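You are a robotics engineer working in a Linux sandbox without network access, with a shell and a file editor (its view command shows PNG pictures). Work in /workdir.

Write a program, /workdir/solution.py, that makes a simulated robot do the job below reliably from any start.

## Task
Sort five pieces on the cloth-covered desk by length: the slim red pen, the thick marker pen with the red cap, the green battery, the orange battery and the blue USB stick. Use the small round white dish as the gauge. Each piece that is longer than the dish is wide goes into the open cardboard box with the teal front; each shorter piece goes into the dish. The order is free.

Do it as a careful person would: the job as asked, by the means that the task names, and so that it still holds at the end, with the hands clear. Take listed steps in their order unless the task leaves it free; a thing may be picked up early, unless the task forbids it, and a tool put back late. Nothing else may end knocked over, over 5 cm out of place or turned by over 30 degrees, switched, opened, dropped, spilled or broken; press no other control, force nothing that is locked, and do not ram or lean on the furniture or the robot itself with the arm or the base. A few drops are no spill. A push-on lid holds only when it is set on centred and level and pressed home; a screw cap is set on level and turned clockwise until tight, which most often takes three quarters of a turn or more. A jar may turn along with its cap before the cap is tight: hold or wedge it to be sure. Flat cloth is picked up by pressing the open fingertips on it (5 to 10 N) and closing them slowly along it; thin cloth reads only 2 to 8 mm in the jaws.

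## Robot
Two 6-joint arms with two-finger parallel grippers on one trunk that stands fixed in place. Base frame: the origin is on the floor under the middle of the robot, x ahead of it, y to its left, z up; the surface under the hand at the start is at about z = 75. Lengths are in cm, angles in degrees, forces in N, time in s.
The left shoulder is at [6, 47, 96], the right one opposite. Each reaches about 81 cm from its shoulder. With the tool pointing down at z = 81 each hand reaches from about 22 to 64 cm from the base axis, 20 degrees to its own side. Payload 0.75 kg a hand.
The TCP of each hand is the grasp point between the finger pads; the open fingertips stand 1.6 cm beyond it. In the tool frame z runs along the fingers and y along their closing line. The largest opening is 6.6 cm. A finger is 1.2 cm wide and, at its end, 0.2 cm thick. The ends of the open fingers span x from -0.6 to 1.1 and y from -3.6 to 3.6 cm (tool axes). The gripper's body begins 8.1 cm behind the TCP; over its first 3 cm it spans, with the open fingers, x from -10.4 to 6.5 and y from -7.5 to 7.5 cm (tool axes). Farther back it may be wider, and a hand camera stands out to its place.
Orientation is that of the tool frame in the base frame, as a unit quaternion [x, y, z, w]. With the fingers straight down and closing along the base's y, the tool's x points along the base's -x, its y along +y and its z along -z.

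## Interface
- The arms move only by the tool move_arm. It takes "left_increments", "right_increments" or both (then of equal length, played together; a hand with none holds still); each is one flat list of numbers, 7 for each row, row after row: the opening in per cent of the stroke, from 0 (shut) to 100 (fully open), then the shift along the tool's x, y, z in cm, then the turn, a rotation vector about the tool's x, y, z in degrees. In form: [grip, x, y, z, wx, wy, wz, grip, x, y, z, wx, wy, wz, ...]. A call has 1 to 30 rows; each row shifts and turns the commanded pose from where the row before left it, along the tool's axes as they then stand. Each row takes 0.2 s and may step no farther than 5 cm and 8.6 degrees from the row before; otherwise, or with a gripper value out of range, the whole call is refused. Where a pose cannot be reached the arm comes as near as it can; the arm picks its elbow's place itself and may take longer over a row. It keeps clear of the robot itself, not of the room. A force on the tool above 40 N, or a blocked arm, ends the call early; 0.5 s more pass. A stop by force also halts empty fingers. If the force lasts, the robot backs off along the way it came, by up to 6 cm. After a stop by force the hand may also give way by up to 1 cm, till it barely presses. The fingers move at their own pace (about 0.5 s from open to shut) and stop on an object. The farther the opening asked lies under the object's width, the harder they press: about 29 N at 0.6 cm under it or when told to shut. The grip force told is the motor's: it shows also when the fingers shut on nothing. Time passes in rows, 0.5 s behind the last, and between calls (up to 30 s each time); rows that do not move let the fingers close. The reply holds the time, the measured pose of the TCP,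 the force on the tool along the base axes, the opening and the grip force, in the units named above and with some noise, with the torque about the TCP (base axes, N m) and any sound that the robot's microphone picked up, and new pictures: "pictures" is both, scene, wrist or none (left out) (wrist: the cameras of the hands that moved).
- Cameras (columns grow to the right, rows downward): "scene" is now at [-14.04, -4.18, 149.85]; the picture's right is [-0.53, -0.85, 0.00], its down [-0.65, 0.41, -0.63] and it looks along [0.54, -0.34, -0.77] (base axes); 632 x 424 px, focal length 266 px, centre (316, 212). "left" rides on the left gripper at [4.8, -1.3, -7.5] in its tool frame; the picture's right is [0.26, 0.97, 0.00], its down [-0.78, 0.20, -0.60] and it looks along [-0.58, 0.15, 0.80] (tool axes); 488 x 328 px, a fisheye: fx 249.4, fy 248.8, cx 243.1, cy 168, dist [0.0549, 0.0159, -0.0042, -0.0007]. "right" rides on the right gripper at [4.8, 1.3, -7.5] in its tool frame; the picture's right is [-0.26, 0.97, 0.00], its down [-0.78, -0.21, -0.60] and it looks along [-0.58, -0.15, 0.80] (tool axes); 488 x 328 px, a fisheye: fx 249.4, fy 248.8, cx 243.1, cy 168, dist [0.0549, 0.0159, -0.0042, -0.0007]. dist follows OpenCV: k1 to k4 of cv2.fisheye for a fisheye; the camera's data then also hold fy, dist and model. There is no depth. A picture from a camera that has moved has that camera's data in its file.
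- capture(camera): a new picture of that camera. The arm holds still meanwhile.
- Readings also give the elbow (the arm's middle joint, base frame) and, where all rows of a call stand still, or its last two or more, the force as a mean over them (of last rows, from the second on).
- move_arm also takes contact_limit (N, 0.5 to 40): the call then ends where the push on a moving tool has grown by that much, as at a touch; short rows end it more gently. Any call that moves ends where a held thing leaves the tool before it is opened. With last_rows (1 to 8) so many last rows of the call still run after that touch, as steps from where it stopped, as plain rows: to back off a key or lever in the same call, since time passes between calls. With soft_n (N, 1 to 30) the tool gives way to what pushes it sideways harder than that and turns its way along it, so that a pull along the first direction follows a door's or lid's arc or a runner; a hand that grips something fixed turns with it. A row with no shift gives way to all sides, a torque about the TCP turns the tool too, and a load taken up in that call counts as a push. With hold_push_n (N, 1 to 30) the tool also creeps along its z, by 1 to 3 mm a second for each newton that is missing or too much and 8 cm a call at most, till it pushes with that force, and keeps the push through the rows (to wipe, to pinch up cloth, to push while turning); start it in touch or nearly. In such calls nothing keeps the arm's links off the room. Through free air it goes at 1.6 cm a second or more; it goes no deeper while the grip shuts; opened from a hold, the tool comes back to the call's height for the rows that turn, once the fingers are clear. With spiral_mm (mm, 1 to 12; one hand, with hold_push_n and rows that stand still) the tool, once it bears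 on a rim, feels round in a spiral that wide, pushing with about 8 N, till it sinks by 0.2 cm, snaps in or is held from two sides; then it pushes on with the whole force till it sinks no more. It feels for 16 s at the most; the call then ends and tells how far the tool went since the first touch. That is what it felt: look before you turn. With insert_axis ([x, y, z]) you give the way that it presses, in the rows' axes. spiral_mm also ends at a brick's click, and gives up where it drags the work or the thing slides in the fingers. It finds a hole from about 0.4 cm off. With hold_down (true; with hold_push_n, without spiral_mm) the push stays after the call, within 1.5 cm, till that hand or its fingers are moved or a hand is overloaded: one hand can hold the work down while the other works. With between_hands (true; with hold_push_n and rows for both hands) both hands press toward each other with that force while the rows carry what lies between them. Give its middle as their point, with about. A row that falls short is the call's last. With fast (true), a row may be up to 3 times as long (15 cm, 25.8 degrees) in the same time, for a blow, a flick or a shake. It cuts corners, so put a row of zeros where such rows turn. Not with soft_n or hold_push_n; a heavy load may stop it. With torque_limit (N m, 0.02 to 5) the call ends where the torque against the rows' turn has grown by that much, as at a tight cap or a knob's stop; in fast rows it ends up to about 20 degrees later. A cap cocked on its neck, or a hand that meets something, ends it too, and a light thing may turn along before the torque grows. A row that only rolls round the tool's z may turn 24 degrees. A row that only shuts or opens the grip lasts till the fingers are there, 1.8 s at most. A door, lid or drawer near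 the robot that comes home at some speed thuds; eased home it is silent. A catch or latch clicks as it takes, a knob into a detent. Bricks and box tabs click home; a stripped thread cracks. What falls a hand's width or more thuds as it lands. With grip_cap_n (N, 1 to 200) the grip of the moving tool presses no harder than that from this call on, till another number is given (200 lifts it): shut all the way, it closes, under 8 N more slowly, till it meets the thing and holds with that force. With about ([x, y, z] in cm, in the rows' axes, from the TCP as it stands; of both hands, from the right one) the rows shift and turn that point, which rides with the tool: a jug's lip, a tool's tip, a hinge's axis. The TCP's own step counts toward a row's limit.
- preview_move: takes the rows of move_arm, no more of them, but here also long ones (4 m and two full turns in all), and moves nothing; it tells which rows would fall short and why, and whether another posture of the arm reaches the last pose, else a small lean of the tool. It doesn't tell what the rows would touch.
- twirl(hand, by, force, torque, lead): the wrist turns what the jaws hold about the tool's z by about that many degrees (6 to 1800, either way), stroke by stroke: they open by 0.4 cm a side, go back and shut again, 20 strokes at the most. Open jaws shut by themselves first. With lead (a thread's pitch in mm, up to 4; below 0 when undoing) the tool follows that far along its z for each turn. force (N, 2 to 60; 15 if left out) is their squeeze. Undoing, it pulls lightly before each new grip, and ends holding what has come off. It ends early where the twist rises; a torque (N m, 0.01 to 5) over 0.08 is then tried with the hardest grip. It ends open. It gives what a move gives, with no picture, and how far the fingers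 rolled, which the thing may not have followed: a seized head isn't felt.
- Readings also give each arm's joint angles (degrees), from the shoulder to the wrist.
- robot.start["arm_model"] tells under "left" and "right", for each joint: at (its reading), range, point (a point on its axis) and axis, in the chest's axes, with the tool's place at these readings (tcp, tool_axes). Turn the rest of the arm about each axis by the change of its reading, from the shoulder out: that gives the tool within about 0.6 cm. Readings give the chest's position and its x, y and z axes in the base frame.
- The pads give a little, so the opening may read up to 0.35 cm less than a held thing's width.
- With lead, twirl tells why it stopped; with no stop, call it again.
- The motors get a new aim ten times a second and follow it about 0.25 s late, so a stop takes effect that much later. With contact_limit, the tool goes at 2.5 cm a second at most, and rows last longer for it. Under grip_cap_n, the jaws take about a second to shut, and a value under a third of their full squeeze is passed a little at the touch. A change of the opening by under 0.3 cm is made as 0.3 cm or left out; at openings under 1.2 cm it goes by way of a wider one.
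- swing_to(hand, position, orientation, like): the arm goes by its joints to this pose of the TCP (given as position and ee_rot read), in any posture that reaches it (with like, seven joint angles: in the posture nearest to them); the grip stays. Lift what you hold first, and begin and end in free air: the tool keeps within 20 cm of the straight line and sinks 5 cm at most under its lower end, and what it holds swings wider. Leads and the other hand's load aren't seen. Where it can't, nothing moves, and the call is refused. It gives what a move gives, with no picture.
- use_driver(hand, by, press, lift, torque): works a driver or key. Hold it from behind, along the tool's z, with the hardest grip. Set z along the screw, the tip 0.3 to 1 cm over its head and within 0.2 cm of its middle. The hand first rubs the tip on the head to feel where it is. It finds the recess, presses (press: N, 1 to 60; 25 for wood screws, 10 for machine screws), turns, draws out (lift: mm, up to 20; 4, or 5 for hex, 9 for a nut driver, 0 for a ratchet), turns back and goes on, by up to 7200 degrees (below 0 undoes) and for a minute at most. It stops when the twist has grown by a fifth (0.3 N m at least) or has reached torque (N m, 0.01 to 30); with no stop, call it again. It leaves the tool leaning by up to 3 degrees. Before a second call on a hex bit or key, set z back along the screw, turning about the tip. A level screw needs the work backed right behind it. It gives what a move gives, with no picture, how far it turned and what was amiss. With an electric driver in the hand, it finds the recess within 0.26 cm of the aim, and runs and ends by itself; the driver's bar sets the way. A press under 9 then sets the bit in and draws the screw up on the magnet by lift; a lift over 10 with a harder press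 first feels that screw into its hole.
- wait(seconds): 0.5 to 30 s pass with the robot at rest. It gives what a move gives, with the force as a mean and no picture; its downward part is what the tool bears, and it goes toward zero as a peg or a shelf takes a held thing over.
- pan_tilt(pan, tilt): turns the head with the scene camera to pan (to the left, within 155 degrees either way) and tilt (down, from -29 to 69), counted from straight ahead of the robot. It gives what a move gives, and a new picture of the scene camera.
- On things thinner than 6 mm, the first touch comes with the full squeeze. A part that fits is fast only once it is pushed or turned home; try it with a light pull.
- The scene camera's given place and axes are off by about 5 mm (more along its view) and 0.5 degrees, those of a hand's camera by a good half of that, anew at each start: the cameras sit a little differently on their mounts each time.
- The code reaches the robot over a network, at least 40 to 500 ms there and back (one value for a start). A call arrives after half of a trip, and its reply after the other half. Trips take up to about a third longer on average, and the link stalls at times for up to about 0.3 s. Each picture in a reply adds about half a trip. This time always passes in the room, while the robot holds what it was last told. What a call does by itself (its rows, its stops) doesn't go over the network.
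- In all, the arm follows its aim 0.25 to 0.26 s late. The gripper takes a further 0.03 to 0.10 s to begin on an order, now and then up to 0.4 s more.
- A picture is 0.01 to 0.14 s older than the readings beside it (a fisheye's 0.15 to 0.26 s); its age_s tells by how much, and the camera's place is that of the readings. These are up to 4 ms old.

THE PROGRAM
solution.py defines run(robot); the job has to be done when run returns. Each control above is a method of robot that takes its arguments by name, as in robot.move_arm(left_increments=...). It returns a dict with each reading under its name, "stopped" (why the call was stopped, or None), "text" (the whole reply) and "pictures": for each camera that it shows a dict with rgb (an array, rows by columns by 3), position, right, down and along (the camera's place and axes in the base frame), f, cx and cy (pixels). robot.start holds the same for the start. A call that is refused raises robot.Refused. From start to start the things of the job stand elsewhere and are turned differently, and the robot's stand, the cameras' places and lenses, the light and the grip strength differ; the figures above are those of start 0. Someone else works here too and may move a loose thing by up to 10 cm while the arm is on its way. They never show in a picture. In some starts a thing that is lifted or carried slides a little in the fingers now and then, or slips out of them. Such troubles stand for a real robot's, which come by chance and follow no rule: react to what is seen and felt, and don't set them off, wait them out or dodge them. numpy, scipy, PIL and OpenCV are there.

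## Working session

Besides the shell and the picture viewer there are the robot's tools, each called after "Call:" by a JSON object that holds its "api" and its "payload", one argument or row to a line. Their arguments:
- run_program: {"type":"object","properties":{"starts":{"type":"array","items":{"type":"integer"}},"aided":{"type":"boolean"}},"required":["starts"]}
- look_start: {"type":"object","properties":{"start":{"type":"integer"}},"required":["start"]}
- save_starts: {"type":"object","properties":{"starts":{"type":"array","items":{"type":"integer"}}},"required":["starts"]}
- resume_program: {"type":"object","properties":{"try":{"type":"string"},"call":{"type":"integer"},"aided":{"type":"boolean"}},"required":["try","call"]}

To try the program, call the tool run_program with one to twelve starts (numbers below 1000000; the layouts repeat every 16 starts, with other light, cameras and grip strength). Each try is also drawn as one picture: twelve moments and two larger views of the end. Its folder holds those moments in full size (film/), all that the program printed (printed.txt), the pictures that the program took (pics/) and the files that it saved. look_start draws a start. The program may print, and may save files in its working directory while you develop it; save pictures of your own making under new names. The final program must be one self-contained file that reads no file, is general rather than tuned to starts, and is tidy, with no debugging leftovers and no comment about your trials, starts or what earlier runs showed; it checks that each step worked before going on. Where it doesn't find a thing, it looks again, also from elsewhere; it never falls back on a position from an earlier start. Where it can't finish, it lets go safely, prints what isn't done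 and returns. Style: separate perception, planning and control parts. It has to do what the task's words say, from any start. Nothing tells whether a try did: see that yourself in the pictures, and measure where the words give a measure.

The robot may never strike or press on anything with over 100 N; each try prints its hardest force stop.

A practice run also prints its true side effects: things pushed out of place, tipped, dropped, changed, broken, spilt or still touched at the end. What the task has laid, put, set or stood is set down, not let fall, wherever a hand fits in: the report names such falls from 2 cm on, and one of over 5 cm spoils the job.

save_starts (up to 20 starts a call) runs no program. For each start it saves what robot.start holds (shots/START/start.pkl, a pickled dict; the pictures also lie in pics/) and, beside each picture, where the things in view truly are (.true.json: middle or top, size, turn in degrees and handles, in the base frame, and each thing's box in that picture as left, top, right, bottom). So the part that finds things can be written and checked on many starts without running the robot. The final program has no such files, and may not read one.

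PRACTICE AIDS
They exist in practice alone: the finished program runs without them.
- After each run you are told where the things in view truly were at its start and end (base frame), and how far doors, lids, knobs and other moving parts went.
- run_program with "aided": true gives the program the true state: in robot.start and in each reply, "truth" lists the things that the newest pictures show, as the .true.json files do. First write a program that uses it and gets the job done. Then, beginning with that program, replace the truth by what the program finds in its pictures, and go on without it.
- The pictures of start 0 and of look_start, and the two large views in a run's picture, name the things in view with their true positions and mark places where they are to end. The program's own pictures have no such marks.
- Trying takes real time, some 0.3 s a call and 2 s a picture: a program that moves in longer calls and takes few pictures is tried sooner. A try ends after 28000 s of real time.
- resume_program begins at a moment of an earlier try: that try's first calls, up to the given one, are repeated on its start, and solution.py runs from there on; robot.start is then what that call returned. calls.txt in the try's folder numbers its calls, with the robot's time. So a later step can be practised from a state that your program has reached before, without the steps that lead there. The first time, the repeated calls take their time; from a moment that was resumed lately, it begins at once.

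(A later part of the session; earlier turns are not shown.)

Call:
{"api": "run_program", "payload": {
  "starts": [129,130,133,134,137,140]
}}

```text
start 129: the program ran to its end; ended at 284 s after 222 calls; force stops 0; side effects: none; picture: runs/011_start129/film.png
truly, at the start (base frame, cm): pen middle [29.2, 13.0, 75.8], turned -124.0 degrees; software box middle [40.7, -11.1, 86.8], turned -90.0 degrees; marker pen middle [24.3, -8.1, 75.9], turned 90.0 degrees; rechargeable battery middle [45.0, 19.0, 76.0], turned -90.0 degrees; trinket dish middle [55.0, 10.0, 76.2], turned -90.0 degrees; rechargeable battery middle [42.1, 9.6, 76.0], turned -69.0 degrees; usb stick middle [37.0, 17.5, 75.8], turned 0.0 degrees; software box lid middle [46.5, -11.2, 94.2], turned to 170.0 degrees (shut 0.0, open 170.0); handbook cover middle [41.1, -12.0, 79.9], turned to -0.0 degrees (shut 0.0, open 175.0); handbook middle [41.0, -12.0, 78.7], turned -91.0 degrees; course book middle [41.0, -12.1, 76.2], turned -91.0 degrees; mouse mat middle [36.3, 13.2, 75.1], turned -90.0 degrees; keypad enter key middle [39.5, 34.7, 75.9], slid to -0.0 (shut 0.0, open 0.2); keypad dot key middle [38.4, 36.5, 75.9], slid to -0.0 (shut 0.0, open 0.2); keypad plus key middle [42.3, 34.8, 76.2], slid to -0.0 (shut 0.0, open 0.2); keypad three key middle [40.3, 36.6, 76.0], slid to -0.0 (shut 0.0, open 0.2)
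truly, at the end (base frame, cm): pen middle [41.6, -11.1, 82.6], turned 103.0 degrees; software box middle [40.7, -11.1, 86.8], turned -90.0 degrees; marker pen middle [40.1, -11.1, 82.9], turned -99.0 degrees; rechargeable battery middle [53.5, 9.2, 76.5], turned -63.0 degrees; trinket dish middle [55.0, 10.0, 76.2], turned -90.0 degrees; rechargeable battery middle [55.3, 10.7, 77.5], turned -61.0 degrees; usb stick middle [55.6, 9.7, 76.3], turned 25.0 degrees; second ctrl key middle [37.7, 50.0, 75.9], slid to -0.0 (shut 0.0, open 0.2); second shift key middle [39.6, 50.6, 76.0], slid to -0.0 (shut 0.0, open 0.2); menu key middle [37.6, 53.1, 75.9], slid to -0.0 (shut 0.0, open 0.2); headphone plug middle [52.0, -44.5, 79.3], turned -90.0 degrees; enter key middle [41.5, 50.2, 76.2], slid to -0.0 (shut 0.0, open 0.2); keypad zero key middle [38.3, 39.3, 75.9], slid to -0.0 (shut 0.0, open 0.2); mic fader middle [51.7, -57.8, 80.2], slid to 0.0 (shut 0.0, open 6.0); backspace key middle [45.2, 50.2, 76.5], slid to -0.0 (shut 0.0, open 0.2); keypad three key middle [40.3, 36.6, 76.0], slid to -0.0 (shut 0.0, open 0.2)
truly, parts that move: software box lid turns from 0 (shut) to 170 (open) degrees: 170 at the start, 170 to 170 on the way, 170 at the end; handbook cover turns from 0 (shut) to 175 (open) degrees: -0 at the start, -0 to -0 on the way, -0 at the end; keypad enter key slides from 0 (shut) to 2 (open) mm: -0 at the start, -0 to -0 on the way, -0 at the end; keypad dot key slides from 0 (shut) to 2 (open) mm: -0 at the start, -0 to -0 on the way, -0 at the end; keypad plus key slides from 0 (shut) to 2 (open) mm: -0 at the start, -0 to -0 on the way, -0 at the end; keypad three key slides from 0 (shut) to 2 (open) mm: -0 at the start, -0 to -0 on the way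, -0 at the end; left key slides from 0 (shut) to 2 (open) mm: -0 at the start, -0 to -0 on the way, -0 at the end; second ctrl key slides from 0 (shut) to 2 (open) mm: -0 at the start, -0 to -0 on the way, -0 at the end
The blue USB stick is in the dish: it is 5.5 cm long, the dish 10.7 cm wide.
The green battery is in the dish: it is 5.1 cm long, the dish 10.7 cm wide.
The orange battery is in the dish: it is 4.7 cm long, the dish 10.7 cm wide.
The slim red pen is in the box: it is 13.2 cm long, the dish 10.7 cm wide.
The thick marker pen is in the box: it is 13.4 cm long, the dish 10.7 cm wide.

start 130: the program ran to its end; ended at 333 s after 230 calls; force stops 0; side effects: none; picture: runs/011_start130/film.png
truly, at the start (base frame, cm): pen middle [34.8, 9.8, 75.8], turned 12.0 degrees; software box middle [45.7, -11.1, 86.8], turned -90.0 degrees; marker pen middle [30.5, -7.0, 75.9], turned -90.0 degrees; rechargeable battery middle [50.0, 19.0, 76.0], turned -90.0 degrees; trinket dish middle [60.0, 10.0, 76.2], turned -90.0 degrees; rechargeable battery middle [47.8, 8.1, 76.0], turned 154.0 degrees; usb stick middle [42.0, 17.5, 75.8], turned 0.0 degrees; software box lid middle [51.5, -11.2, 94.2], turned to 170.0 degrees (shut 0.0, open 170.0); handbook cover middle [46.1, -12.0, 79.9], turned to -0.0 degrees (shut 0.0, open 175.0); handbook middle [46.0, -12.0, 78.7], turned -91.0 degrees; mouse mat middle [41.3, 13.2, 75.1], turned -90.0 degrees; course book middle [46.0, -12.1, 76.2], turned -91.0 degrees; keypad enter key middle [44.5, 34.7, 75.9], slid to -0.0 (shut 0.0, open 0.2); keypad dot key middle [43.4, 36.5, 75.9], slid to -0.0 (shut 0.0, open 0.2); keypad three key middle [45.3, 36.6, 76.0], slid to -0.0 (shut 0.0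, open 0.2); keypad plus key middle [47.3, 34.8, 76.2], slid to -0.0 (shut 0.0, open 0.2)
truly, at the end (base frame, cm): pen middle [46.6, -11.1, 82.5], turned 102.0 degrees; software box middle [45.7, -11.1, 86.8], turned -90.0 degrees; rechargeable battery middle [61.1, 11.5, 76.5], turned -36.0 degrees; trinket dish middle [60.0, 10.0, 76.2], turned -90.0 degrees; rechargeable battery middle [58.9, 9.0, 76.5], turned 144.0 degrees; usb stick middle [60.5, 9.9, 76.3], turned 54.0 degrees; second ctrl key middle [42.7, 50.0, 75.9], slid to -0.0 (shut 0.0, open 0.2); down key middle [43.0, 44.8, 75.9], slid to -0.0 (shut 0.0, open 0.2); right key middle [43.1, 42.9, 75.9], slid to -0.0 (shut 0.0, open 0.2); second shift key middle [44.6, 50.6, 76.0], slid to -0.0 (shut 0.0, open 0.2); up key middle [44.9, 44.9, 76.0], slid to -0.0 (shut 0.0, open 0.2); keypad zero key middle [43.3, 39.3, 75.9], slid to -0.0 (shut 0.0, open 0.2); enter key middle [46.5, 50.2, 76.2], slid to -0.0 (shut 0.0, open 0.2); keypad one key middle [45.1, 40.4, 76.0], slid to -0.0 (shut 0.0, open 0.2); manual middle [31.7, -65.0, 75.8], turned -90.0 degrees; keypad two key middle [45.2, 38.5, 76.0], slid to -0.0 (shut 0.0, open 0.2)
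truly, parts that move: software box lid turns from 0 (shut) to 170 (open) degrees: 170 at the start, 170 to 170 on the way, 170 at the end; handbook cover turns from 0 (shut) to 175 (open) degrees: -0 at the start, -0 to -0 on the way, -0 at the end; keypad enter key slides from 0 (shut) to 2 (open) mm: -0 at the start, -0 to -0 on the way, -0 at the end; keypad dot key slides from 0 (shut) to 2 (open) mm: -0 at the start, -0 to -0 on the way, -0 at the end; keypad three key slides from 0 (shut) to 2 (open) mm: -0 at the start, -0 to -0 on the way, -0 at the end; keypad plus key slides from 0 (shut) to 2 (open) mm: -0 at the start, -0 to -0 on the way, -0 at the end; left key slides from 0 (shut) to 2 (open) mm: -0 at the start, -0 to -0 on the way, -0 at the end; second ctrl key slides from 0 (shut) to 2 (open) mm: -0 at the start, -0 to -0 on the way, -0 at the end
blue USB stick: it lies elsewhere than was thought.
The blue USB stick is in the dish: it is 6.0 cm long, the dish 11.0 cm wide.
The green battery is in the dish: it is 4.7 cm long, the dish 11.0 cm wide.
The orange battery is in the dish: it is 4.7 cm long, the dish 11.0 cm wide.
The slim red pen is in the box: it is 14.4 cm long, the dish 11.0 cm wide.
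The thick marker pen is in the box: it is 13.2 cm long, the dish 11.0 cm wide.

start 133: the program ran to its end; ended at 420 s after 274 calls; force stops 0; side effects: none; picture: runs/011_start133/film.png
truly, at the start (base frame, cm): pen middle [34.0, 12.2, 75.8], turned 74.0 degrees; software box middle [45.7, -11.1, 86.8], turned -90.0 degrees; marker pen middle [31.4, -4.4, 75.9], turned 95.0 degrees; rechargeable battery middle [50.0, 19.0, 76.0], turned -90.0 degrees; trinket dish middle [60.0, 10.0, 76.2], turned -90.0 degrees; rechargeable battery middle [47.4, 8.2, 76.0], turned -60.0 degrees; usb stick middle [42.0, 17.5, 75.8], turned 0.0 degrees; software box lid middle [51.5, -11.2, 94.2], turned to 170.0 degrees (shut 0.0, open 170.0); handbook cover middle [46.1, -12.0, 79.9], turned to -0.0 degrees (shut 0.0, open 175.0); handbook middle [46.0, -12.0, 78.7], turned -91.0 degrees; mouse mat middle [41.3, 13.2, 75.1], turned -90.0 degrees; course book middle [46.0, -12.1, 76.2], turned -91.0 degrees; keypad enter key middle [44.5, 34.7, 75.9], slid to -0.0 (shut 0.0, open 0.2); keypad dot key middle [43.4, 36.5, 75.9], slid to -0.0 (shut 0.0, open 0.2); keypad plus key middle [47.3, 34.8, 76.2], slid to -0.0 (shut 0.0, open 0.2); keypad three key middle [45.3, 36.6, 76.0], slid to -0.0 (shut 0.0, open 0.2)
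truly, at the end (base frame, cm): pen middle [45.4, -11.1, 82.9], turned 85.0 degrees; software box middle [45.7, -11.1, 86.8], turned -90.0 degrees; marker pen middle [44.1, -10.9, 83.8], turned 89.0 degrees; rechargeable battery middle [58.6, 8.6, 76.5], turned -45.0 degrees; trinket dish middle [60.0, 10.0, 76.2], turned -90.0 degrees; rechargeable battery middle [60.6, 11.9, 76.5], turned -17.0 degrees; usb stick middle [60.1, 9.5, 76.3], turned 47.0 degrees; second ctrl key middle [42.7, 50.0, 75.9], slid to -0.0 (shut 0.0, open 0.2); menu key middle [42.6, 53.1, 75.9], slid to -0.0 (shut 0.0, open 0.2); second shift key middle [44.6, 50.6, 76.0], slid to -0.0 (shut 0.0, open 0.2); second alt key middle [42.4, 55.7, 75.9], slid to -0.0 (shut 0.0, open 0.2); keypad zero key middle [43.3, 39.3, 75.9], slid to -0.0 (shut 0.0, open 0.2); enter key middle [46.5, 50.2, 76.2], slid to -0.0 (shut 0.0, open 0.2); manual middle [31.7, -65.0, 75.8], turned -90.0 degrees; headphone plug middle [57.0, -44.5, 79.3], turned -90.0 degrees
truly, parts that move: software box lid turns from 0 (shut) to 170 (open) degrees: 170 at the start, 170 to 170 on the way, 170 at the end; handbook cover turns from 0 (shut) to 175 (open) degrees: -0 at the start, -0 to -0 on the way, -0 at the end; keypad enter key slides from 0 (shut) to 2 (open) mm: -0 at the start, -0 to -0 on the way, -0 at the end; keypad dot key slides from 0 (shut) to 2 (open) mm: -0 at the start, -0 to -0 on the way, -0 at the end; keypad plus key slides from 0 (shut) to 2 (open) mm: -0 at the start, -0 to -0 on the way, -0 at the end; keypad three key slides from 0 (shut) to 2 (open) mm: -0 at the start, -0 to -0 on the way, -0 at the end; left key slides from 0 (shut) to 2 (open) mm: -0 at the start, -0 to -0 on the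 way, -0 at the end; second ctrl key slides from 0 (shut) to 2 (open) mm: -0 at the start, -0 to -0 on the way, -0 at the end
thick marker pen: the left hand met something on its way down.
thick marker pen: it isn't seen in the box.
The blue USB stick is in the dish: it is 5.5 cm long, the dish 11.0 cm wide.
The green battery is in the dish: it is 5.0 cm long, the dish 11.0 cm wide.
The orange battery is in the dish: it is 5.1 cm long, the dish 11.0 cm wide.
The slim red pen is in the box: it is 13.9 cm long, the dish 11.0 cm wide.
The thick marker pen is in the box: it is 13.6 cm long, the dish 11.0 cm wide.

start 134: the program ran to its end; ended at 352 s after 218 calls; force stops 0; side effects: none; picture: runs/011_start134/film.png
truly, at the start (base frame, cm): pen middle [34.5, -7.9, 75.8], turned -8.0 degrees; software box middle [45.7, -26.1, 86.8], turned -90.0 degrees; marker pen middle [29.1, -20.5, 75.9], turned 95.0 degrees; rechargeable battery middle [50.0, 4.0, 76.0], turned -90.0 degrees; trinket dish middle [60.0, -5.0, 76.2], turned -90.0 degrees; rechargeable battery middle [50.7, -3.5, 76.0], turned 43.0 degrees; usb stick middle [42.0, 2.5, 75.8], turned 0.0 degrees; software box lid middle [51.5, -26.2, 94.2], turned to 170.0 degrees (shut 0.0, open 170.0); handbook cover middle [46.1, -27.0, 79.9], turned to -0.0 degrees (shut 0.0, open 175.0); handbook middle [46.0, -27.0, 78.7], turned -91.0 degrees; course book middle [46.0, -27.1, 76.2], turned -91.0 degrees; mouse mat middle [41.3, -1.8, 75.1], turned -90.0 degrees; keypad enter key middle [44.5, 19.7, 75.9], slid to -0.0 (shut 0.0, open 0.2); keypad dot key middle [43.4, 21.5, 75.9], slid to -0.0 (shut 0.0, open 0.2); keypad three key middle [45.3, 21.6, 76.0], slid to -0.0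 (shut 0.0, open 0.2); keypad plus key middle [47.3, 19.8, 76.2], slid to -0.0 (shut 0.0, open 0.2)
truly, at the end (base frame, cm): pen middle [46.5, -26.2, 82.6], turned -103.0 degrees; software box middle [45.7, -26.1, 86.8], turned -90.0 degrees; marker pen middle [45.3, -26.2, 82.8], turned 78.0 degrees; rechargeable battery middle [59.1, -5.1, 77.5], turned -150.0 degrees; trinket dish middle [60.0, -5.0, 76.2], turned -90.0 degrees; rechargeable battery middle [58.6, -5.4, 78.9], turned 32.0 degrees; usb stick middle [60.8, -5.0, 76.3], turned -73.0 degrees; software box lid middle [51.5, -26.1, 94.2], turned to 170.0 degrees (shut 0.0, open 170.0); space bar middle [42.0, 48.0, 75.9], slid to -0.0 (shut 0.0, open 0.2); b key middle [43.9, 48.1, 76.0], slid to -0.0 (shut 0.0, open 0.2); v key middle [43.8, 49.9, 76.0], slid to -0.0 (shut 0.0, open 0.2); n key middle [44.0, 46.2, 76.0], slid to -0.0 (shut 0.0, open 0.2); c key middle [43.7, 51.8, 76.0], slid to -0.0 (shut 0.0, open 0.2); alt key middle [41.6, 55.2, 75.9], slid to -0.0 (shut 0.0, open 0.2); m key middle [44.1, 44.3, 76.0], slid to -0.0 (shut 0.0, open 0.2); second alt key middle [42.4, 40.7, 75.9], slid to -0.0 (shut 0.0, open 0.2)
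truly, parts that move: software box lid turns from 0 (shut) to 170 (open) degrees: 170 at the start, 170 to 170 on the way, 170 at the end; handbook cover turns from 0 (shut) to 175 (open) degrees: -0 at the start, -0 to -0 on the way, -0 at the end; keypad enter key slides from 0 (shut) to 2 (open) mm: -0 at the start, -0 to -0 on the way, -0 at the end; keypad dot key slides from 0 (shut) to 2 (open) mm: -0 at the start, -0 to -0 on the way, -0 at the end; keypad three key slides from 0 (shut) to 2 (open) mm: -0 at the start, -0 to -0 on the way, -0 at the end; keypad plus key slides from 0 (shut) to 2 (open) mm: -0 at the start, -0 to -0 on the way, -0 at the end; space bar slides from 0 (shut) to 2 (open) mm: -0 at the start, -0 to -0 on the way, -0 at the end; b key slides from 0 (shut) to 2 (open) mm: -0 at the start, -0 to -0 on the way, -0 at the end
The blue USB stick is in the dish: it is 5.5 cm long, the dish 11.1 cm wide.
The green battery is in the dish: it is 5.0 cm long, the dish 11.1 cm wide.
The orange battery is in the dish: it is 4.6 cm long, the dish 11.1 cm wide.
The slim red pen is in the box: it is 14.2 cm long, the dish 11.1 cm wide.
The thick marker pen is in the box: it is 13.4 cm long, the dish 11.1 cm wide.

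start 137: the program ran to its end; ended at 320 s after 241 calls; force stops 0; side effects: none; picture: runs/011_start137/film.png
truly, at the start (base frame, cm): pen middle [41.6, 9.6, 75.8], turned -157.0 degrees; software box middle [50.7, -11.1, 86.8], turned -90.0 degrees; marker pen middle [36.4, -4.5, 75.9], turned -107.0 degrees; rechargeable battery middle [55.0, 19.0, 76.0], turned -90.0 degrees; trinket dish middle [65.0, 10.0, 76.2], turned -90.0 degrees; rechargeable battery middle [52.0, 7.8, 76.0], turned 70.0 degrees; usb stick middle [47.0, 17.5, 75.8], turned 0.0 degrees; software box lid middle [56.5, -11.2, 94.2], turned to 170.0 degrees (shut 0.0, open 170.0); handbook cover middle [51.1, -12.0, 79.9], turned to -0.0 degrees (shut 0.0, open 175.0); handbook middle [51.0, -12.0, 78.7], turned -91.0 degrees; mouse mat middle [46.3, 13.2, 75.1], turned -90.0 degrees; course book middle [51.0, -12.1, 76.2], turned -91.0 degrees; keypad enter key middle [49.5, 34.7, 75.9], slid to -0.0 (shut 0.0, open 0.2); keypad dot key middle [48.4, 36.5, 75.9], slid to -0.0 (shut 0.0, open 0.2)
truly, at the end (base frame, cm): pen middle [49.2, -11.1, 82.8], turned -100.0 degrees; software box middle [50.7, -11.1, 86.8], turned -90.0 degrees; marker pen middle [50.8, -7.9, 86.6], turned 122.0 degrees; rechargeable battery middle [65.6, 11.7, 76.5], turned -18.0 degrees; trinket dish middle [65.0, 10.0, 76.2], turned -90.0 degrees; rechargeable battery middle [63.8, 8.6, 76.5], turned 141.0 degrees; usb stick middle [65.5, 9.8, 76.3], turned 67.0 degrees; left key middle [47.9, 46.7, 75.9], slid to -0.0 (shut 0.0, open 0.2); second ctrl key middle [47.7, 50.0, 75.9], slid to -0.0 (shut 0.0, open 0.2); manual middle [36.7, -65.0, 75.8], turned -90.0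 degrees; down key middle [48.0, 44.8, 75.9], slid to -0.0 (shut 0.0, open 0.2); right key middle [48.1, 42.9, 75.9], slid to -0.0 (shut 0.0, open 0.2); menu key middle [47.6, 53.1, 75.9], slid to -0.0 (shut 0.0, open 0.2)
truly, parts that move: software box lid turns from 0 (shut) to 170 (open) degrees: 170 at the start, 170 to 170 on the way, 170 at the end; handbook cover turns from 0 (shut) to 175 (open) degrees: -0 at the start, -0 to -0 on the way, -0 at the end; keypad enter key slides from 0 (shut) to 2 (open) mm: -0 at the start, -0 to -0 on the way, -0 at the end; keypad dot key slides from 0 (shut) to 2 (open) mm: -0 at the start, -0 to -0 on the way, -0 at the end; left key slides from 0 (shut) to 2 (open) mm: -0 at the start, -0 to -0 on the way, -0 at the end; second ctrl key slides from 0 (shut) to 2 (open) mm: -0 at the start, -0 to -0 on the way, -0 at the end; down key slides from 0 (shut) to 2 (open) mm: -0 at the start, -0 to -0 on the way, -0 at the end; right key slides from 0 (shut) to 2 (open) mm: -0 at the start, -0 to -0 on the way, -0 at the end
blue USB stick: it lies elsewhere than was thought.
The blue USB stick is in the dish: it is 5.5 cm long, the dish 10.7 cm wide.
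The green battery is in the dish: it is 5.1 cm long, the dish 10.7 cm wide.
The orange battery is in the dish: it is 4.9 cm long, the dish 10.7 cm wide.
The slim red pen is in the box: it is 14.0 cm long, the dish 10.7 cm wide.
The thick marker pen is in the box: it is 13.5 cm long, the dish 10.7 cm wide.

start 140: the program ran to its end; ended at 316 s after 253 calls; force stops 0; side effects: none; picture: runs/011_start140/film.png
truly, at the start (base frame, cm): pen middle [30.5, 0.2, 75.8], turned 14.0 degrees; software box middle [40.7, -21.1, 86.8], turned -90.0 degrees; marker pen middle [26.2, -18.1, 75.9], turned 71.0 degrees; rechargeable battery middle [45.0, 9.0, 76.0], turned -90.0 degrees; trinket dish middle [55.0, 0.0, 76.2], turned -90.0 degrees; rechargeable battery middle [42.2, -2.1, 76.0], turned -163.0 degrees; usb stick middle [37.0, 7.5, 75.8], turned 0.0 degrees; software box lid middle [46.5, -21.2, 94.2], turned to 170.0 degrees (shut 0.0, open 170.0); handbook cover middle [41.1, -22.0, 79.9], turned to -0.0 degrees (shut 0.0, open 175.0); handbook middle [41.0, -22.0, 78.7], turned -91.0 degrees; course book middle [41.0, -22.1, 76.2], turned -91.0 degrees; mouse mat middle [36.3, 3.2, 75.1], turned -90.0 degrees; keypad enter key middle [39.5, 24.7, 75.9], slid to -0.0 (shut 0.0, open 0.2); keypad dot key middle [38.4, 26.5, 75.9], slid to -0.0 (shut 0.0, open 0.2); keypad plus key middle [42.3, 24.8, 76.2], slid to -0.0 (shut 0.0, open 0.2); keypad three key middle [40.3, 26.6, 76.0], slid to -0.0 (shut 0.0, open 0.2)
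truly, at the end (base frame, cm): software box middle [40.7, -21.1, 86.8], turned -90.0 degrees; marker pen middle [40.7, -21.1, 82.7], turned -105.0 degrees; rechargeable battery middle [54.1, 0.9, 77.5], turned -69.0 degrees; trinket dish middle [55.0, 0.0, 76.2], turned -90.0 degrees; rechargeable battery middle [52.9, -0.9, 76.8], turned 122.0 degrees; usb stick middle [54.9, 0.1, 76.3], turned 53.0 degrees; software box lid middle [46.5, -21.2, 94.2], turned to 170.0 degrees (shut 0.0, open 170.0); menu key middle [37.5, 43.1, 75.9], slid to -0.0 (shut 0.0, open 0.2); space bar middle [37.0, 53.0, 75.9], slid to -0.0 (shut 0.0, open 0.2); second ctrl key middle [37.7, 40.0, 75.9], slid to -0.0 (shut 0.0, open 0.2); second shift key middle [39.6, 40.6, 76.0], slid to -0.0 (shut 0.0, open 0.2); headphone plug middle [52.0, -54.5, 79.3], turned -90.0 degrees; enter key middle [41.5, 40.2, 76.2], slid to -0.0 (shut 0.0, open 0.2); computer keyboard middle [41.9, 44.4, 75.8], turned -87.0 degrees; alt key middle [36.6, 60.2, 75.9], slid to -0.0 (shut 0.0, open 0.2); backspace key middle [45.2, 40.2, 76.5], slid to -0.0 (shut 0.0, open 0.2)
truly, parts that move: software box lid turns from 0 (shut) to 170 (open) degrees: 170 at the start, 170 to 170 on the way, 170 at the end; handbook cover turns from 0 (shut) to 175 (open) degrees: -0 at the start, -0 to -0 on the way, -0 at the end; keypad enter key slides from 0 (shut) to 2 (open) mm: -0 at the start, -0 to -0 on the way, -0 at the end; keypad dot key slides from 0 (shut) to 2 (open) mm: -0 at the start, -0 to -0 on the way, -0 at the end; keypad plus key slides from 0 (shut) to 2 (open) mm: -0 at the start, -0 to -0 on the way, -0 at the end; keypad three key slides from 0 (shut) to 2 (open) mm: -0 at the start,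 -0 to -0 on the way, -0 at the end; second alt key slides from 0 (shut) to 2 (open) mm: -0 at the start, -0 to -0 on the way, -0 at the end; comma key slides from 0 (shut) to 2 (open) mm: -0 at the start, -0 to -0 on the way, -0 at the end
slim red pen: the right arm was stopped: stopped in row 3 (right hand): the held thing left the tool; the commanded pose is now the measured one.
The blue USB stick is in the dish: it is 5.5 cm long, the dish 11.0 cm wide.
The green battery is in the dish: it is 5.1 cm long, the dish 11.0 cm wide.
The orange battery is in the dish: it is 4.7 cm long, the dish 11.0 cm wide.
The slim red pen is in the box: it is 14.2 cm long, the dish 11.0 cm wide.
The thick marker pen is in the box: it is 13.3 cm long, the dish 11.0 cm wide.
```

View /workdir/runs/011_start134/film.png

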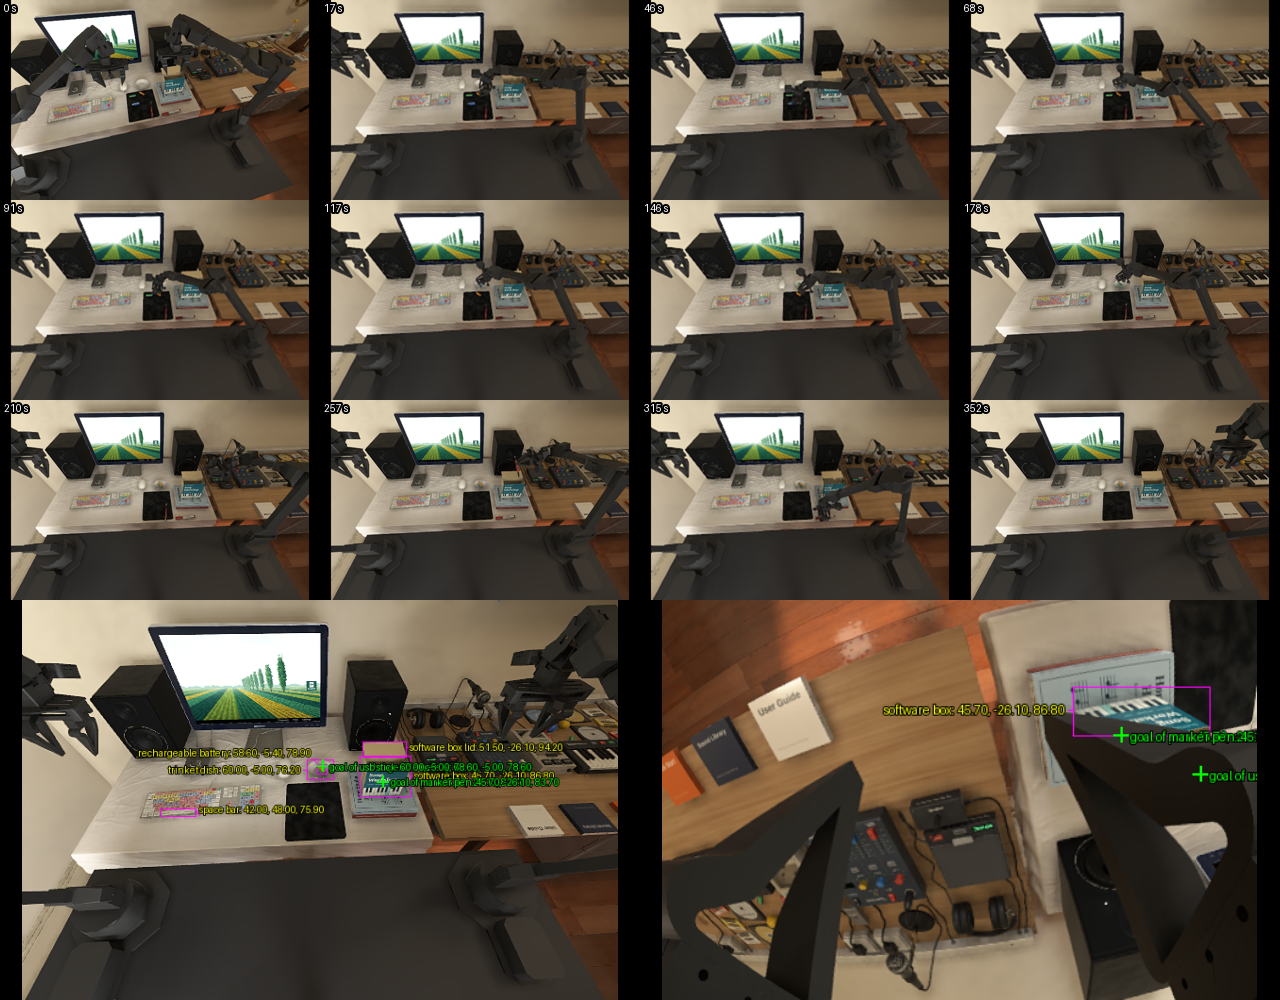

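```bash
cd /workdir; cat dev/logv.py; cat dev/build.sh; cat dev/hook.py 2>/dev/null | head -80; ls dev; grep -n -i -E "dish|lower|let_go" runs/011_start134/trace.txt | head -60
```

```text
from t_find import *
import glob
SH={s.name:s for s in (BOX,BOOKS,MAT,DISH,*PIECES)}
def load(run):
    d=sorted(glob.glob('runs/%s*'%run) or glob.glob('runs/*_start%s'%run))[-1]; return pickle.load(open(d+'/log.pkl','rb'))
def data(L,i):
    """first picture of call number i (1-based, as in trace)"""
    name,k,r,st=L[i-1]; c,d=list(r['pictures'].items())[0]
    return c,dict(d,rgb=cv2.imdecode(d['rgb'],1))
def readings(L,i):
    R={}
    for e in L[:i]: R.update(e[2])
    return R
def hand(R,s): return Pose(np.array(R[s+'_position']),Rotation.from_quat(R[s+'_ee_rot']).as_matrix())
def scene_at(L,i):
    sc=Scene(); st=L[min(i,len(L))-1][3]; sc.shift=st['shift']
    for n,(m,d,q) in st['places'].items(): sc.note(SH[n],Place(m,d,1.,q),True)
    return sc
def pic(L,i):
    c,d=data(L,i); st=L[i-1][3]; R=readings(L,i)
    if c=='scene':
        return c,Picture(d,st['shift']).without([h for s in SIDES for h in robot_hulls(s,hand(R,s),R[s+'_width'])],2)
    return c,View(Picture(d).without_fingers(hand(R,c),R[c+'_width']),hand(R,c)).twisted(st['twist'][c])
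def outline(sh,p):
    fr=Pose(p.middle,turn(2,heading_of(p.direction)))
    if sh is DISH: return p.middle+5.4*level(np.arange(0,361,15.))
    if isinstance(sh,Piece):
        a=unit(np.cross(p.direction,UP+1e-3))*sh.width/2; b=p.direction*sh.length/2
        K=p.middle+np.array([a+b,b*1.05,b-a,-a-b,a-b,a+b])
    else: K=fr.carry(np.array([(1,1,0),(1,-1,0),(-1,-1,0),(-1,1,0),(1,1,0)])*{'box':BOX_SIZE,'rim':BOX_SIZE,'books':BOOKS_SIZE,'mat':MAT_SIZE}[sh.name]/2)
    return np.concatenate([np.linspace(a,b,8) for a,b in zip(K,K[1:])])
def render(P,c,places,label='',zoom=None):
    im=np.clip(P.rgb*1.15*(0.75+0.25*P.free[...,None])+(1-P.free[...,None])*[25,0,25],0,255).astype(np.uint8); o=np.zeros(2); k=1
    if c=='scene':
        ctr=P.project(places[MAT].middle+[5,-8,3]) if MAT in places else np.array([316,212]); k=2
        o=np.clip(np.rint(ctr-[122,82]),0,[632-244,424-164]).astype(int); im=cv2.resize(im[o[1]:o[1]+164,o[0]:o[0]+244],None,fx=2,fy=2,interpolation=cv2.INTER_CUBIC)
    im=np.ascontiguousarray(im)
    for sh,p in places.items():
        if p is not None: cv2.polylines(im,[np.int32(np.clip((P.project(outline(sh,p))-o+.5)*k-.5,-2000,2000)*16)],False,(255,255,0),1,cv2.LINE_AA,4)
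    cv2.putText(im,label,(4,16),0,.55,(0,255,255),2); return im
if __name__=='__main__':
    L=load(sys.argv[1]); ims=[]
    for i in map(int,sys.argv[2:]):
        while not L[i-1][2].get('pictures'): i-=1
        c,P=pic(L,i); ims.append(render(P,c,scene_at(L,i+1).places,'%d %s'%(i,c)))
    save('v/m.png',montage(ims,3))
cd /workdir
cat src/[a-z]_*.py > dev/sol.py
if [ "$1" = final ]; then cp dev/sol.py solution.py; else cat dev/sol.py dev/hook.py > solution.py; fi


# ---- development hook ----
import pickle as _pk, time as _t, traceback as _tb
_LOG=[]; _F=open('trace.txt','w'); np.set_printoptions(precision=2,suppress=True,linewidth=220)
def _p(*a): print(*a,file=_F,flush=True)
def _short(v):
    if isinstance(v,Place): return 'P(%s d%s q%.2f)'%(v.middle,v.direction,v.quality)
    if isinstance(v,Move): return 'M(%s o%.1f c%.1f n%s)'%(v.pose.position,v.opening,v.cost,v.numbers)
    if isinstance(v,Shape): return v.name
    if isinstance(v,Arm): return v.side
    if isinstance(v,Pose): return str(v.position) if v.position.ndim==1 else 'path%d/%.0f'%(len(v.position),v.position[:,2].max())
    if isinstance(v,(View,Picture)): return ''
    if isinstance(v,(tuple,list)): return '('+','.join(map(_short,v))+')'
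    if isinstance(v,dict): return str({_short(k):_short(x) for k,x in v.items()})
    if isinstance(v,float): return '%.2f'%v
    return str(v)
def _wrap(c,n,args=1,enter=False):
    f=getattr(c,n)
    def g(self,*a,**k):
        if enter: _p('>>',len(_LOG),n,*map(_short,a[:args]))
        r=f(self,*a,**k)
        if not enter: _p('  ',len(_LOG),n,*map(_short,a[:args]),'->',_short(r))
        return r
    setattr(c,n,g)
for _n in('sort','recover','search','review','approach','pick','put_in_dish','put_in_box','put_on_mat','let_go','sight_box'): _wrap(Job,_n,0 if _n=='review' else 2,True)
_wrap(Rim,'around',0); _wrap(Job,'box_shows',1); _wrap(Planner,'view_into_box',1); _wrap(Job,'sight_box',0); _wrap(Registration,'add',2); _wrap(Piece,'fit_in_hand',0); _wrap(Arm,'touch_down',0); _wrap(Planner,'path',0); _wrap(Job,'approach',0); _wrap(Job,'let_go',4)
_aib=area_in_box
def area_in_box(*a):
    r=_aib(*a); _p('  ',len(_LOG),'area',r); return r
_call=Link.call; _JOB=[]
def _c(self,name,**k):
    r=_call(self,name,**k); J=_JOB[0]
    st=dict(places={s.name:(p.middle,p.direction,p.quality) for s,p in J.scene.places.items()},shift=J.scene.shift,twist={s:a.twist for s,a in J.arms.items()},aim={s:tuple(a.aim) for s,a in J.arms.items()})
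    q=dict(r)
    if q.get('pictures'): q['pictures']={c:dict(d,rgb=cv2.imencode('.png',d['rgb'])[1]) for c,d in q['pictures'].items()}
    _LOG.append((name,k,q,st))
    if r.get('stopped') or 'heard' in r.get('text',''): _p('!!',len(_LOG),r.get('stopped'),[l for l in r['text'].split('\n') if 'heard' in l])
    return r
Link.call=_c
def run(robot):
    J=Job(robot); _JOB.append(J); t=_t.process_time()
    try: J.run()
    except Exception: print(_tb.format_exc()[-900:])
    _p('cpu',_t.process_time()-t,'calls',len(_LOG),'shift',J.scene.shift)
    _pk.dump(_LOG,open('log.pkl','wb'))
base.py
build.sh
cam.py
common.py
ed.py
finger.pkl
fitfinger.py
hook.py
logv.py
old_b_picture.py
samples.py
sol.py
t_carry.py
t_cmp.py
t_dish.py
t_dish2.py
t_dish3.py
t_dishmove.py
t_false.py
t_find.py
t_one.py
t_pen.py
t_pen2.py
t_plan.py
t_read.py
t_rim.py
t_slips.py
t_surv.py
t_twist.py
t_view.py
truepose.py
4:   7 add  {'blue USB stick': 'P([42.32  2.04 75.8 ] d[0.01 1.   0.  ] q0.88)', 'dish': 'P([60.09 -5.51 77.4 ] d[ 0.99 -0.16  0.  ] q0.72)', 'green battery': 'P([50.24  3.52 76.  ] d[0. 1. 0.] q1.00)', 'orange battery': 'P([50.96 -3.94 76.  ] d[0.74 0.68 0.  ] q1.00)', 'slim red pen': 'None', 'thick marker pen': 'None'} -> [ 0.71 -0.64  0.79]
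5:   10 add  {'blue USB stick': 'P([42.41  2.16 75.8 ] d[-0.04  1.    0.  ] q0.86)', 'dish': 'None', 'green battery': 'P([50.36  3.96 76.  ] d[ 0.08 -1.    0.  ] q0.97)', 'orange battery': 'P([51.17 -3.73 76.  ] d[-0.73 -0.69  0.  ] q1.00)', 'slim red pen': 'None', 'thick marker pen': 'None'} -> [ 0.16 -0.66  0.23]
6:   14 add  {'blue USB stick': 'P([42.43  1.9  75.8 ] d[-0.02  1.    0.  ] q0.82)', 'dish': 'None', 'green battery': 'P([50.59  3.65 76.  ] d[-0.06 -1.    0.  ] q0.65)', 'orange battery': 'P([51.17 -3.93 76.  ] d[-0.74 -0.67  0.  ] q0.99)', 'slim red pen': 'None', 'thick marker pen': 'None'} -> [-0.37 -0.78 -0.28]
11:>> 29 put_in_dish right blue USB stick
14:>> 32 let_go right blue USB stick
15:   41 let_go right blue USB stick M([60.42 -5.56 78.33] o2.9 c1.5 n[16.59 34.94 -0.48 -0.09 -0.08  1.22]) 8.00 -> None
19:   45 add  {'green battery': 'P([50.57  3.62 76.  ] d[-0.01 -1.    0.  ] q0.99)', 'dish': 'P([60.64 -5.44 77.4 ] d[ 0.92 -0.38  0.  ] q0.62)', 'orange battery': 'None', 'slim red pen': 'None', 'thick marker pen': 'None'} -> [-0.8  -1.27  0.03]
20:   48 add  {'green battery': 'P([50.61  3.45 76.  ] d[-0.01 -1.    0.  ] q0.98)', 'dish': 'None', 'orange battery': 'None', 'slim red pen': 'None', 'thick marker pen': 'None'} -> [-0.83 -1.19  0.13]
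21:   52 add  {'green battery': 'P([50.56  3.5  76.  ] d[-0. -1.  0.] q1.00)', 'dish': 'None', 'orange battery': 'None', 'slim red pen': 'None', 'thick marker pen': 'None'} -> [-0.62 -1.15  0.23]
26:>> 68 put_in_dish right green battery
29:>> 71 let_go right green battery
30:   82 let_go right green battery M([58.33 -5.72 78.87] o2.4 c1.3 n[29.68 29.41 -4.4  -0.63  0.3   1.25]) 8.00 -> None
34:   87 add  {'orange battery': 'P([50.67 -4.47 76.  ] d[-0.73 -0.68  0.  ] q0.99)', 'dish': 'P([59.83 -5.88 77.4 ] d[ 0.99 -0.11  0.  ] q0.70)', 'slim red pen': 'None', 'thick marker pen': 'None'} -> [ 0.39 -2.73  0.12]
35:   90 add  {'orange battery': 'P([51.01 -4.23 76.  ] d[0.74 0.67 0.  ] q0.99)', 'dish': 'P([60.92 -5.45 77.4 ] d[ 1.   -0.01  0.  ] q0.53)', 'slim red pen': 'None', 'thick marker pen': 'None'} -> [ 0.71 -2.48 -0.29]
36:   94 add  {'orange battery': 'P([50.8  -4.26 76.  ] d[0.73 0.69 0.  ] q1.00)', 'dish': 'None', 'slim red pen': 'None', 'thick marker pen': 'None'} -> [ 0.37 -1.73 -0.16]
41:>> 111 put_in_dish right orange battery
44:>> 114 let_go right orange battery
45:   124 let_go right orange battery M([58.11 -5.92 79.14] o2.4 c1.8 n[31.89 27.75 -5.12 -1.2  -0.14  1.56]) 8.00 -> None
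53:   133 add  {'slim red pen': 'P([34.24 -7.96 75.82] d[ 0.99 -0.13  0.  ] q0.93)', 'dish': 'P([59.82 -5.   77.4 ] d[ 0.9  -0.44  0.  ] q0.60)', 'thick marker pen': 'P([ 28.78 -20.71  76.15] d[-0.08  1.    0.  ] q0.72)'} -> [-0.9  -2.82 -0.22]
54:   136 add  {'slim red pen': 'P([34.48 -8.3  75.82] d[ 0.99 -0.14  0.  ] q0.94)', 'dish': 'None', 'thick marker pen': 'P([ 28.96 -21.12  76.15] d[-0.07  1.    0.  ] q0.76)'} -> [-0.88 -2.65 -0.07]
55:   140 add  {'slim red pen': 'P([34.35 -8.21 75.82] d[ 0.99 -0.14  0.  ] q0.90)', 'dish': 'None', 'thick marker pen': 'P([ 28.8  -21.02  76.15] d[-0.07  1.    0.  ] q0.74)'} -> [-0.57 -2.25  0.02]
63:>> 159 let_go right slim red pen
64:   169 let_go right slim red pen M([ 46.58 -26.25  97.26] o3.0 c1.1 n[180.92 -72.14  -1.08   3.56]) 10.21 -> None
78:   178 add  {'thick marker pen': 'P([ 28.81 -19.99  76.15] d[-0.08  1.    0.  ] q0.72)', 'dish': 'None'} -> [-2.35 -2.43 -0.  ]
79:   181 add  {'thick marker pen': 'P([ 28.98 -20.92  76.15] d[-0.07  1.    0.  ] q0.81)', 'dish': 'None'} -> [-2.9  -2.48  0.1 ]
80:   185 add  {'thick marker pen': 'P([ 28.96 -20.96  76.15] d[-0.06  1.    0.  ] q0.82)', 'dish': 'None'} -> [-3.12 -2.35  0.24]
88:>> 204 let_go right thick marker pen
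89:   214 let_go right thick marker pen M([ 46.5  -25.99  97.07] o3.6 c1.4 n[181.48 -70.45  -1.35   3.37]) 8.71 -> None
```

```bash
cd /workdir; sed -n 1,48p runs/011_start134/trace.txt | grep -v " add " | cut -c1-200; python dev/logv.py 134 32 42 71 83 114 125
```

```text
>> 3 sort blue USB stick
   4 path -> path26/115
>> 5 approach right blue USB stick
   14 approach -> (P([42.47  1.82 75.8 ] d[-0.02  1.    0.  ] q0.82),M([42.5   0.73 77.25] o4.6 c0.7 n[91.06 27.86]))
>> 14 pick right blue USB stick
   26 touch_down -> -0.08
   29 fit_in_hand -> P([-0.22 -0.07  1.65] d[-0.88 -0.    0.48] q0.74)
>> 29 put_in_dish right blue USB stick
   29 path -> path26/88
   32 fit_in_hand -> P([ 0.28 -0.15  1.27] d[-0.83  0.02  0.56] q0.85)
>> 32 let_go right blue USB stick
   41 let_go right blue USB stick M([60.42 -5.56 78.33] o2.9 c1.5 n[16.59 34.94 -0.48 -0.09 -0.08  1.22]) 8.00 -> None
>> 42 sort green battery
   43 path -> path27/94
>> 44 approach right green battery
   52 approach -> (P([50.57  3.53 76.  ] d[ 0. -1.  0.] q1.00),M([50.38  2.69 77.51] o4.0 c1.3 n[90.13 29.13]))
>> 52 pick right green battery
   65 touch_down -> -0.16
   68 fit_in_hand -> P([ 0.02 -0.13  1.74] d[ 0.87  0.01 -0.49] q0.75)
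>> 68 put_in_dish right green battery
   68 path -> path20/88
   71 fit_in_hand -> P([ 0.06 -0.13  1.73] d[ 0.87  0.01 -0.49] q0.93)
>> 71 let_go right green battery
   82 let_go right green battery M([58.33 -5.72 78.87] o2.4 c1.3 n[29.68 29.41 -4.4  -0.63  0.3   1.25]) 8.00 -> None
>> 83 sort orange battery
   84 path -> path11/94
>> 85 approach right orange battery
   94 approach -> (P([50.74 -4.27 76.  ] d[0.72 0.7  0.  ] q0.99),M([50.48 -4.44 77.35] o4.4 c0.7 n[44.07 26.96]))
>> 94 pick right orange battery
   108 touch_down -> -0.27
   111 fit_in_hand -> P([ 0.23 -0.11  1.46] d[-0.9  -0.01  0.43] q0.89)
>> 111 put_in_dish right orange battery
   111 path -> path4/86
   114 fit_in_hand -> P([ 0.17 -0.18  1.61] d[-0.9   0.02  0.43] q0.94)
>> 114 let_go right orange battery
   124 let_go right orange battery M([58.11 -5.92 79.14] o2.4 c1.8 n[31.89 27.75 -5.12 -1.2  -0.14  1.56]) 8.00 -> None
>> 125 sort slim red pen
>> 126 sight_box right slim red pen
   126 path -> path28/106
```

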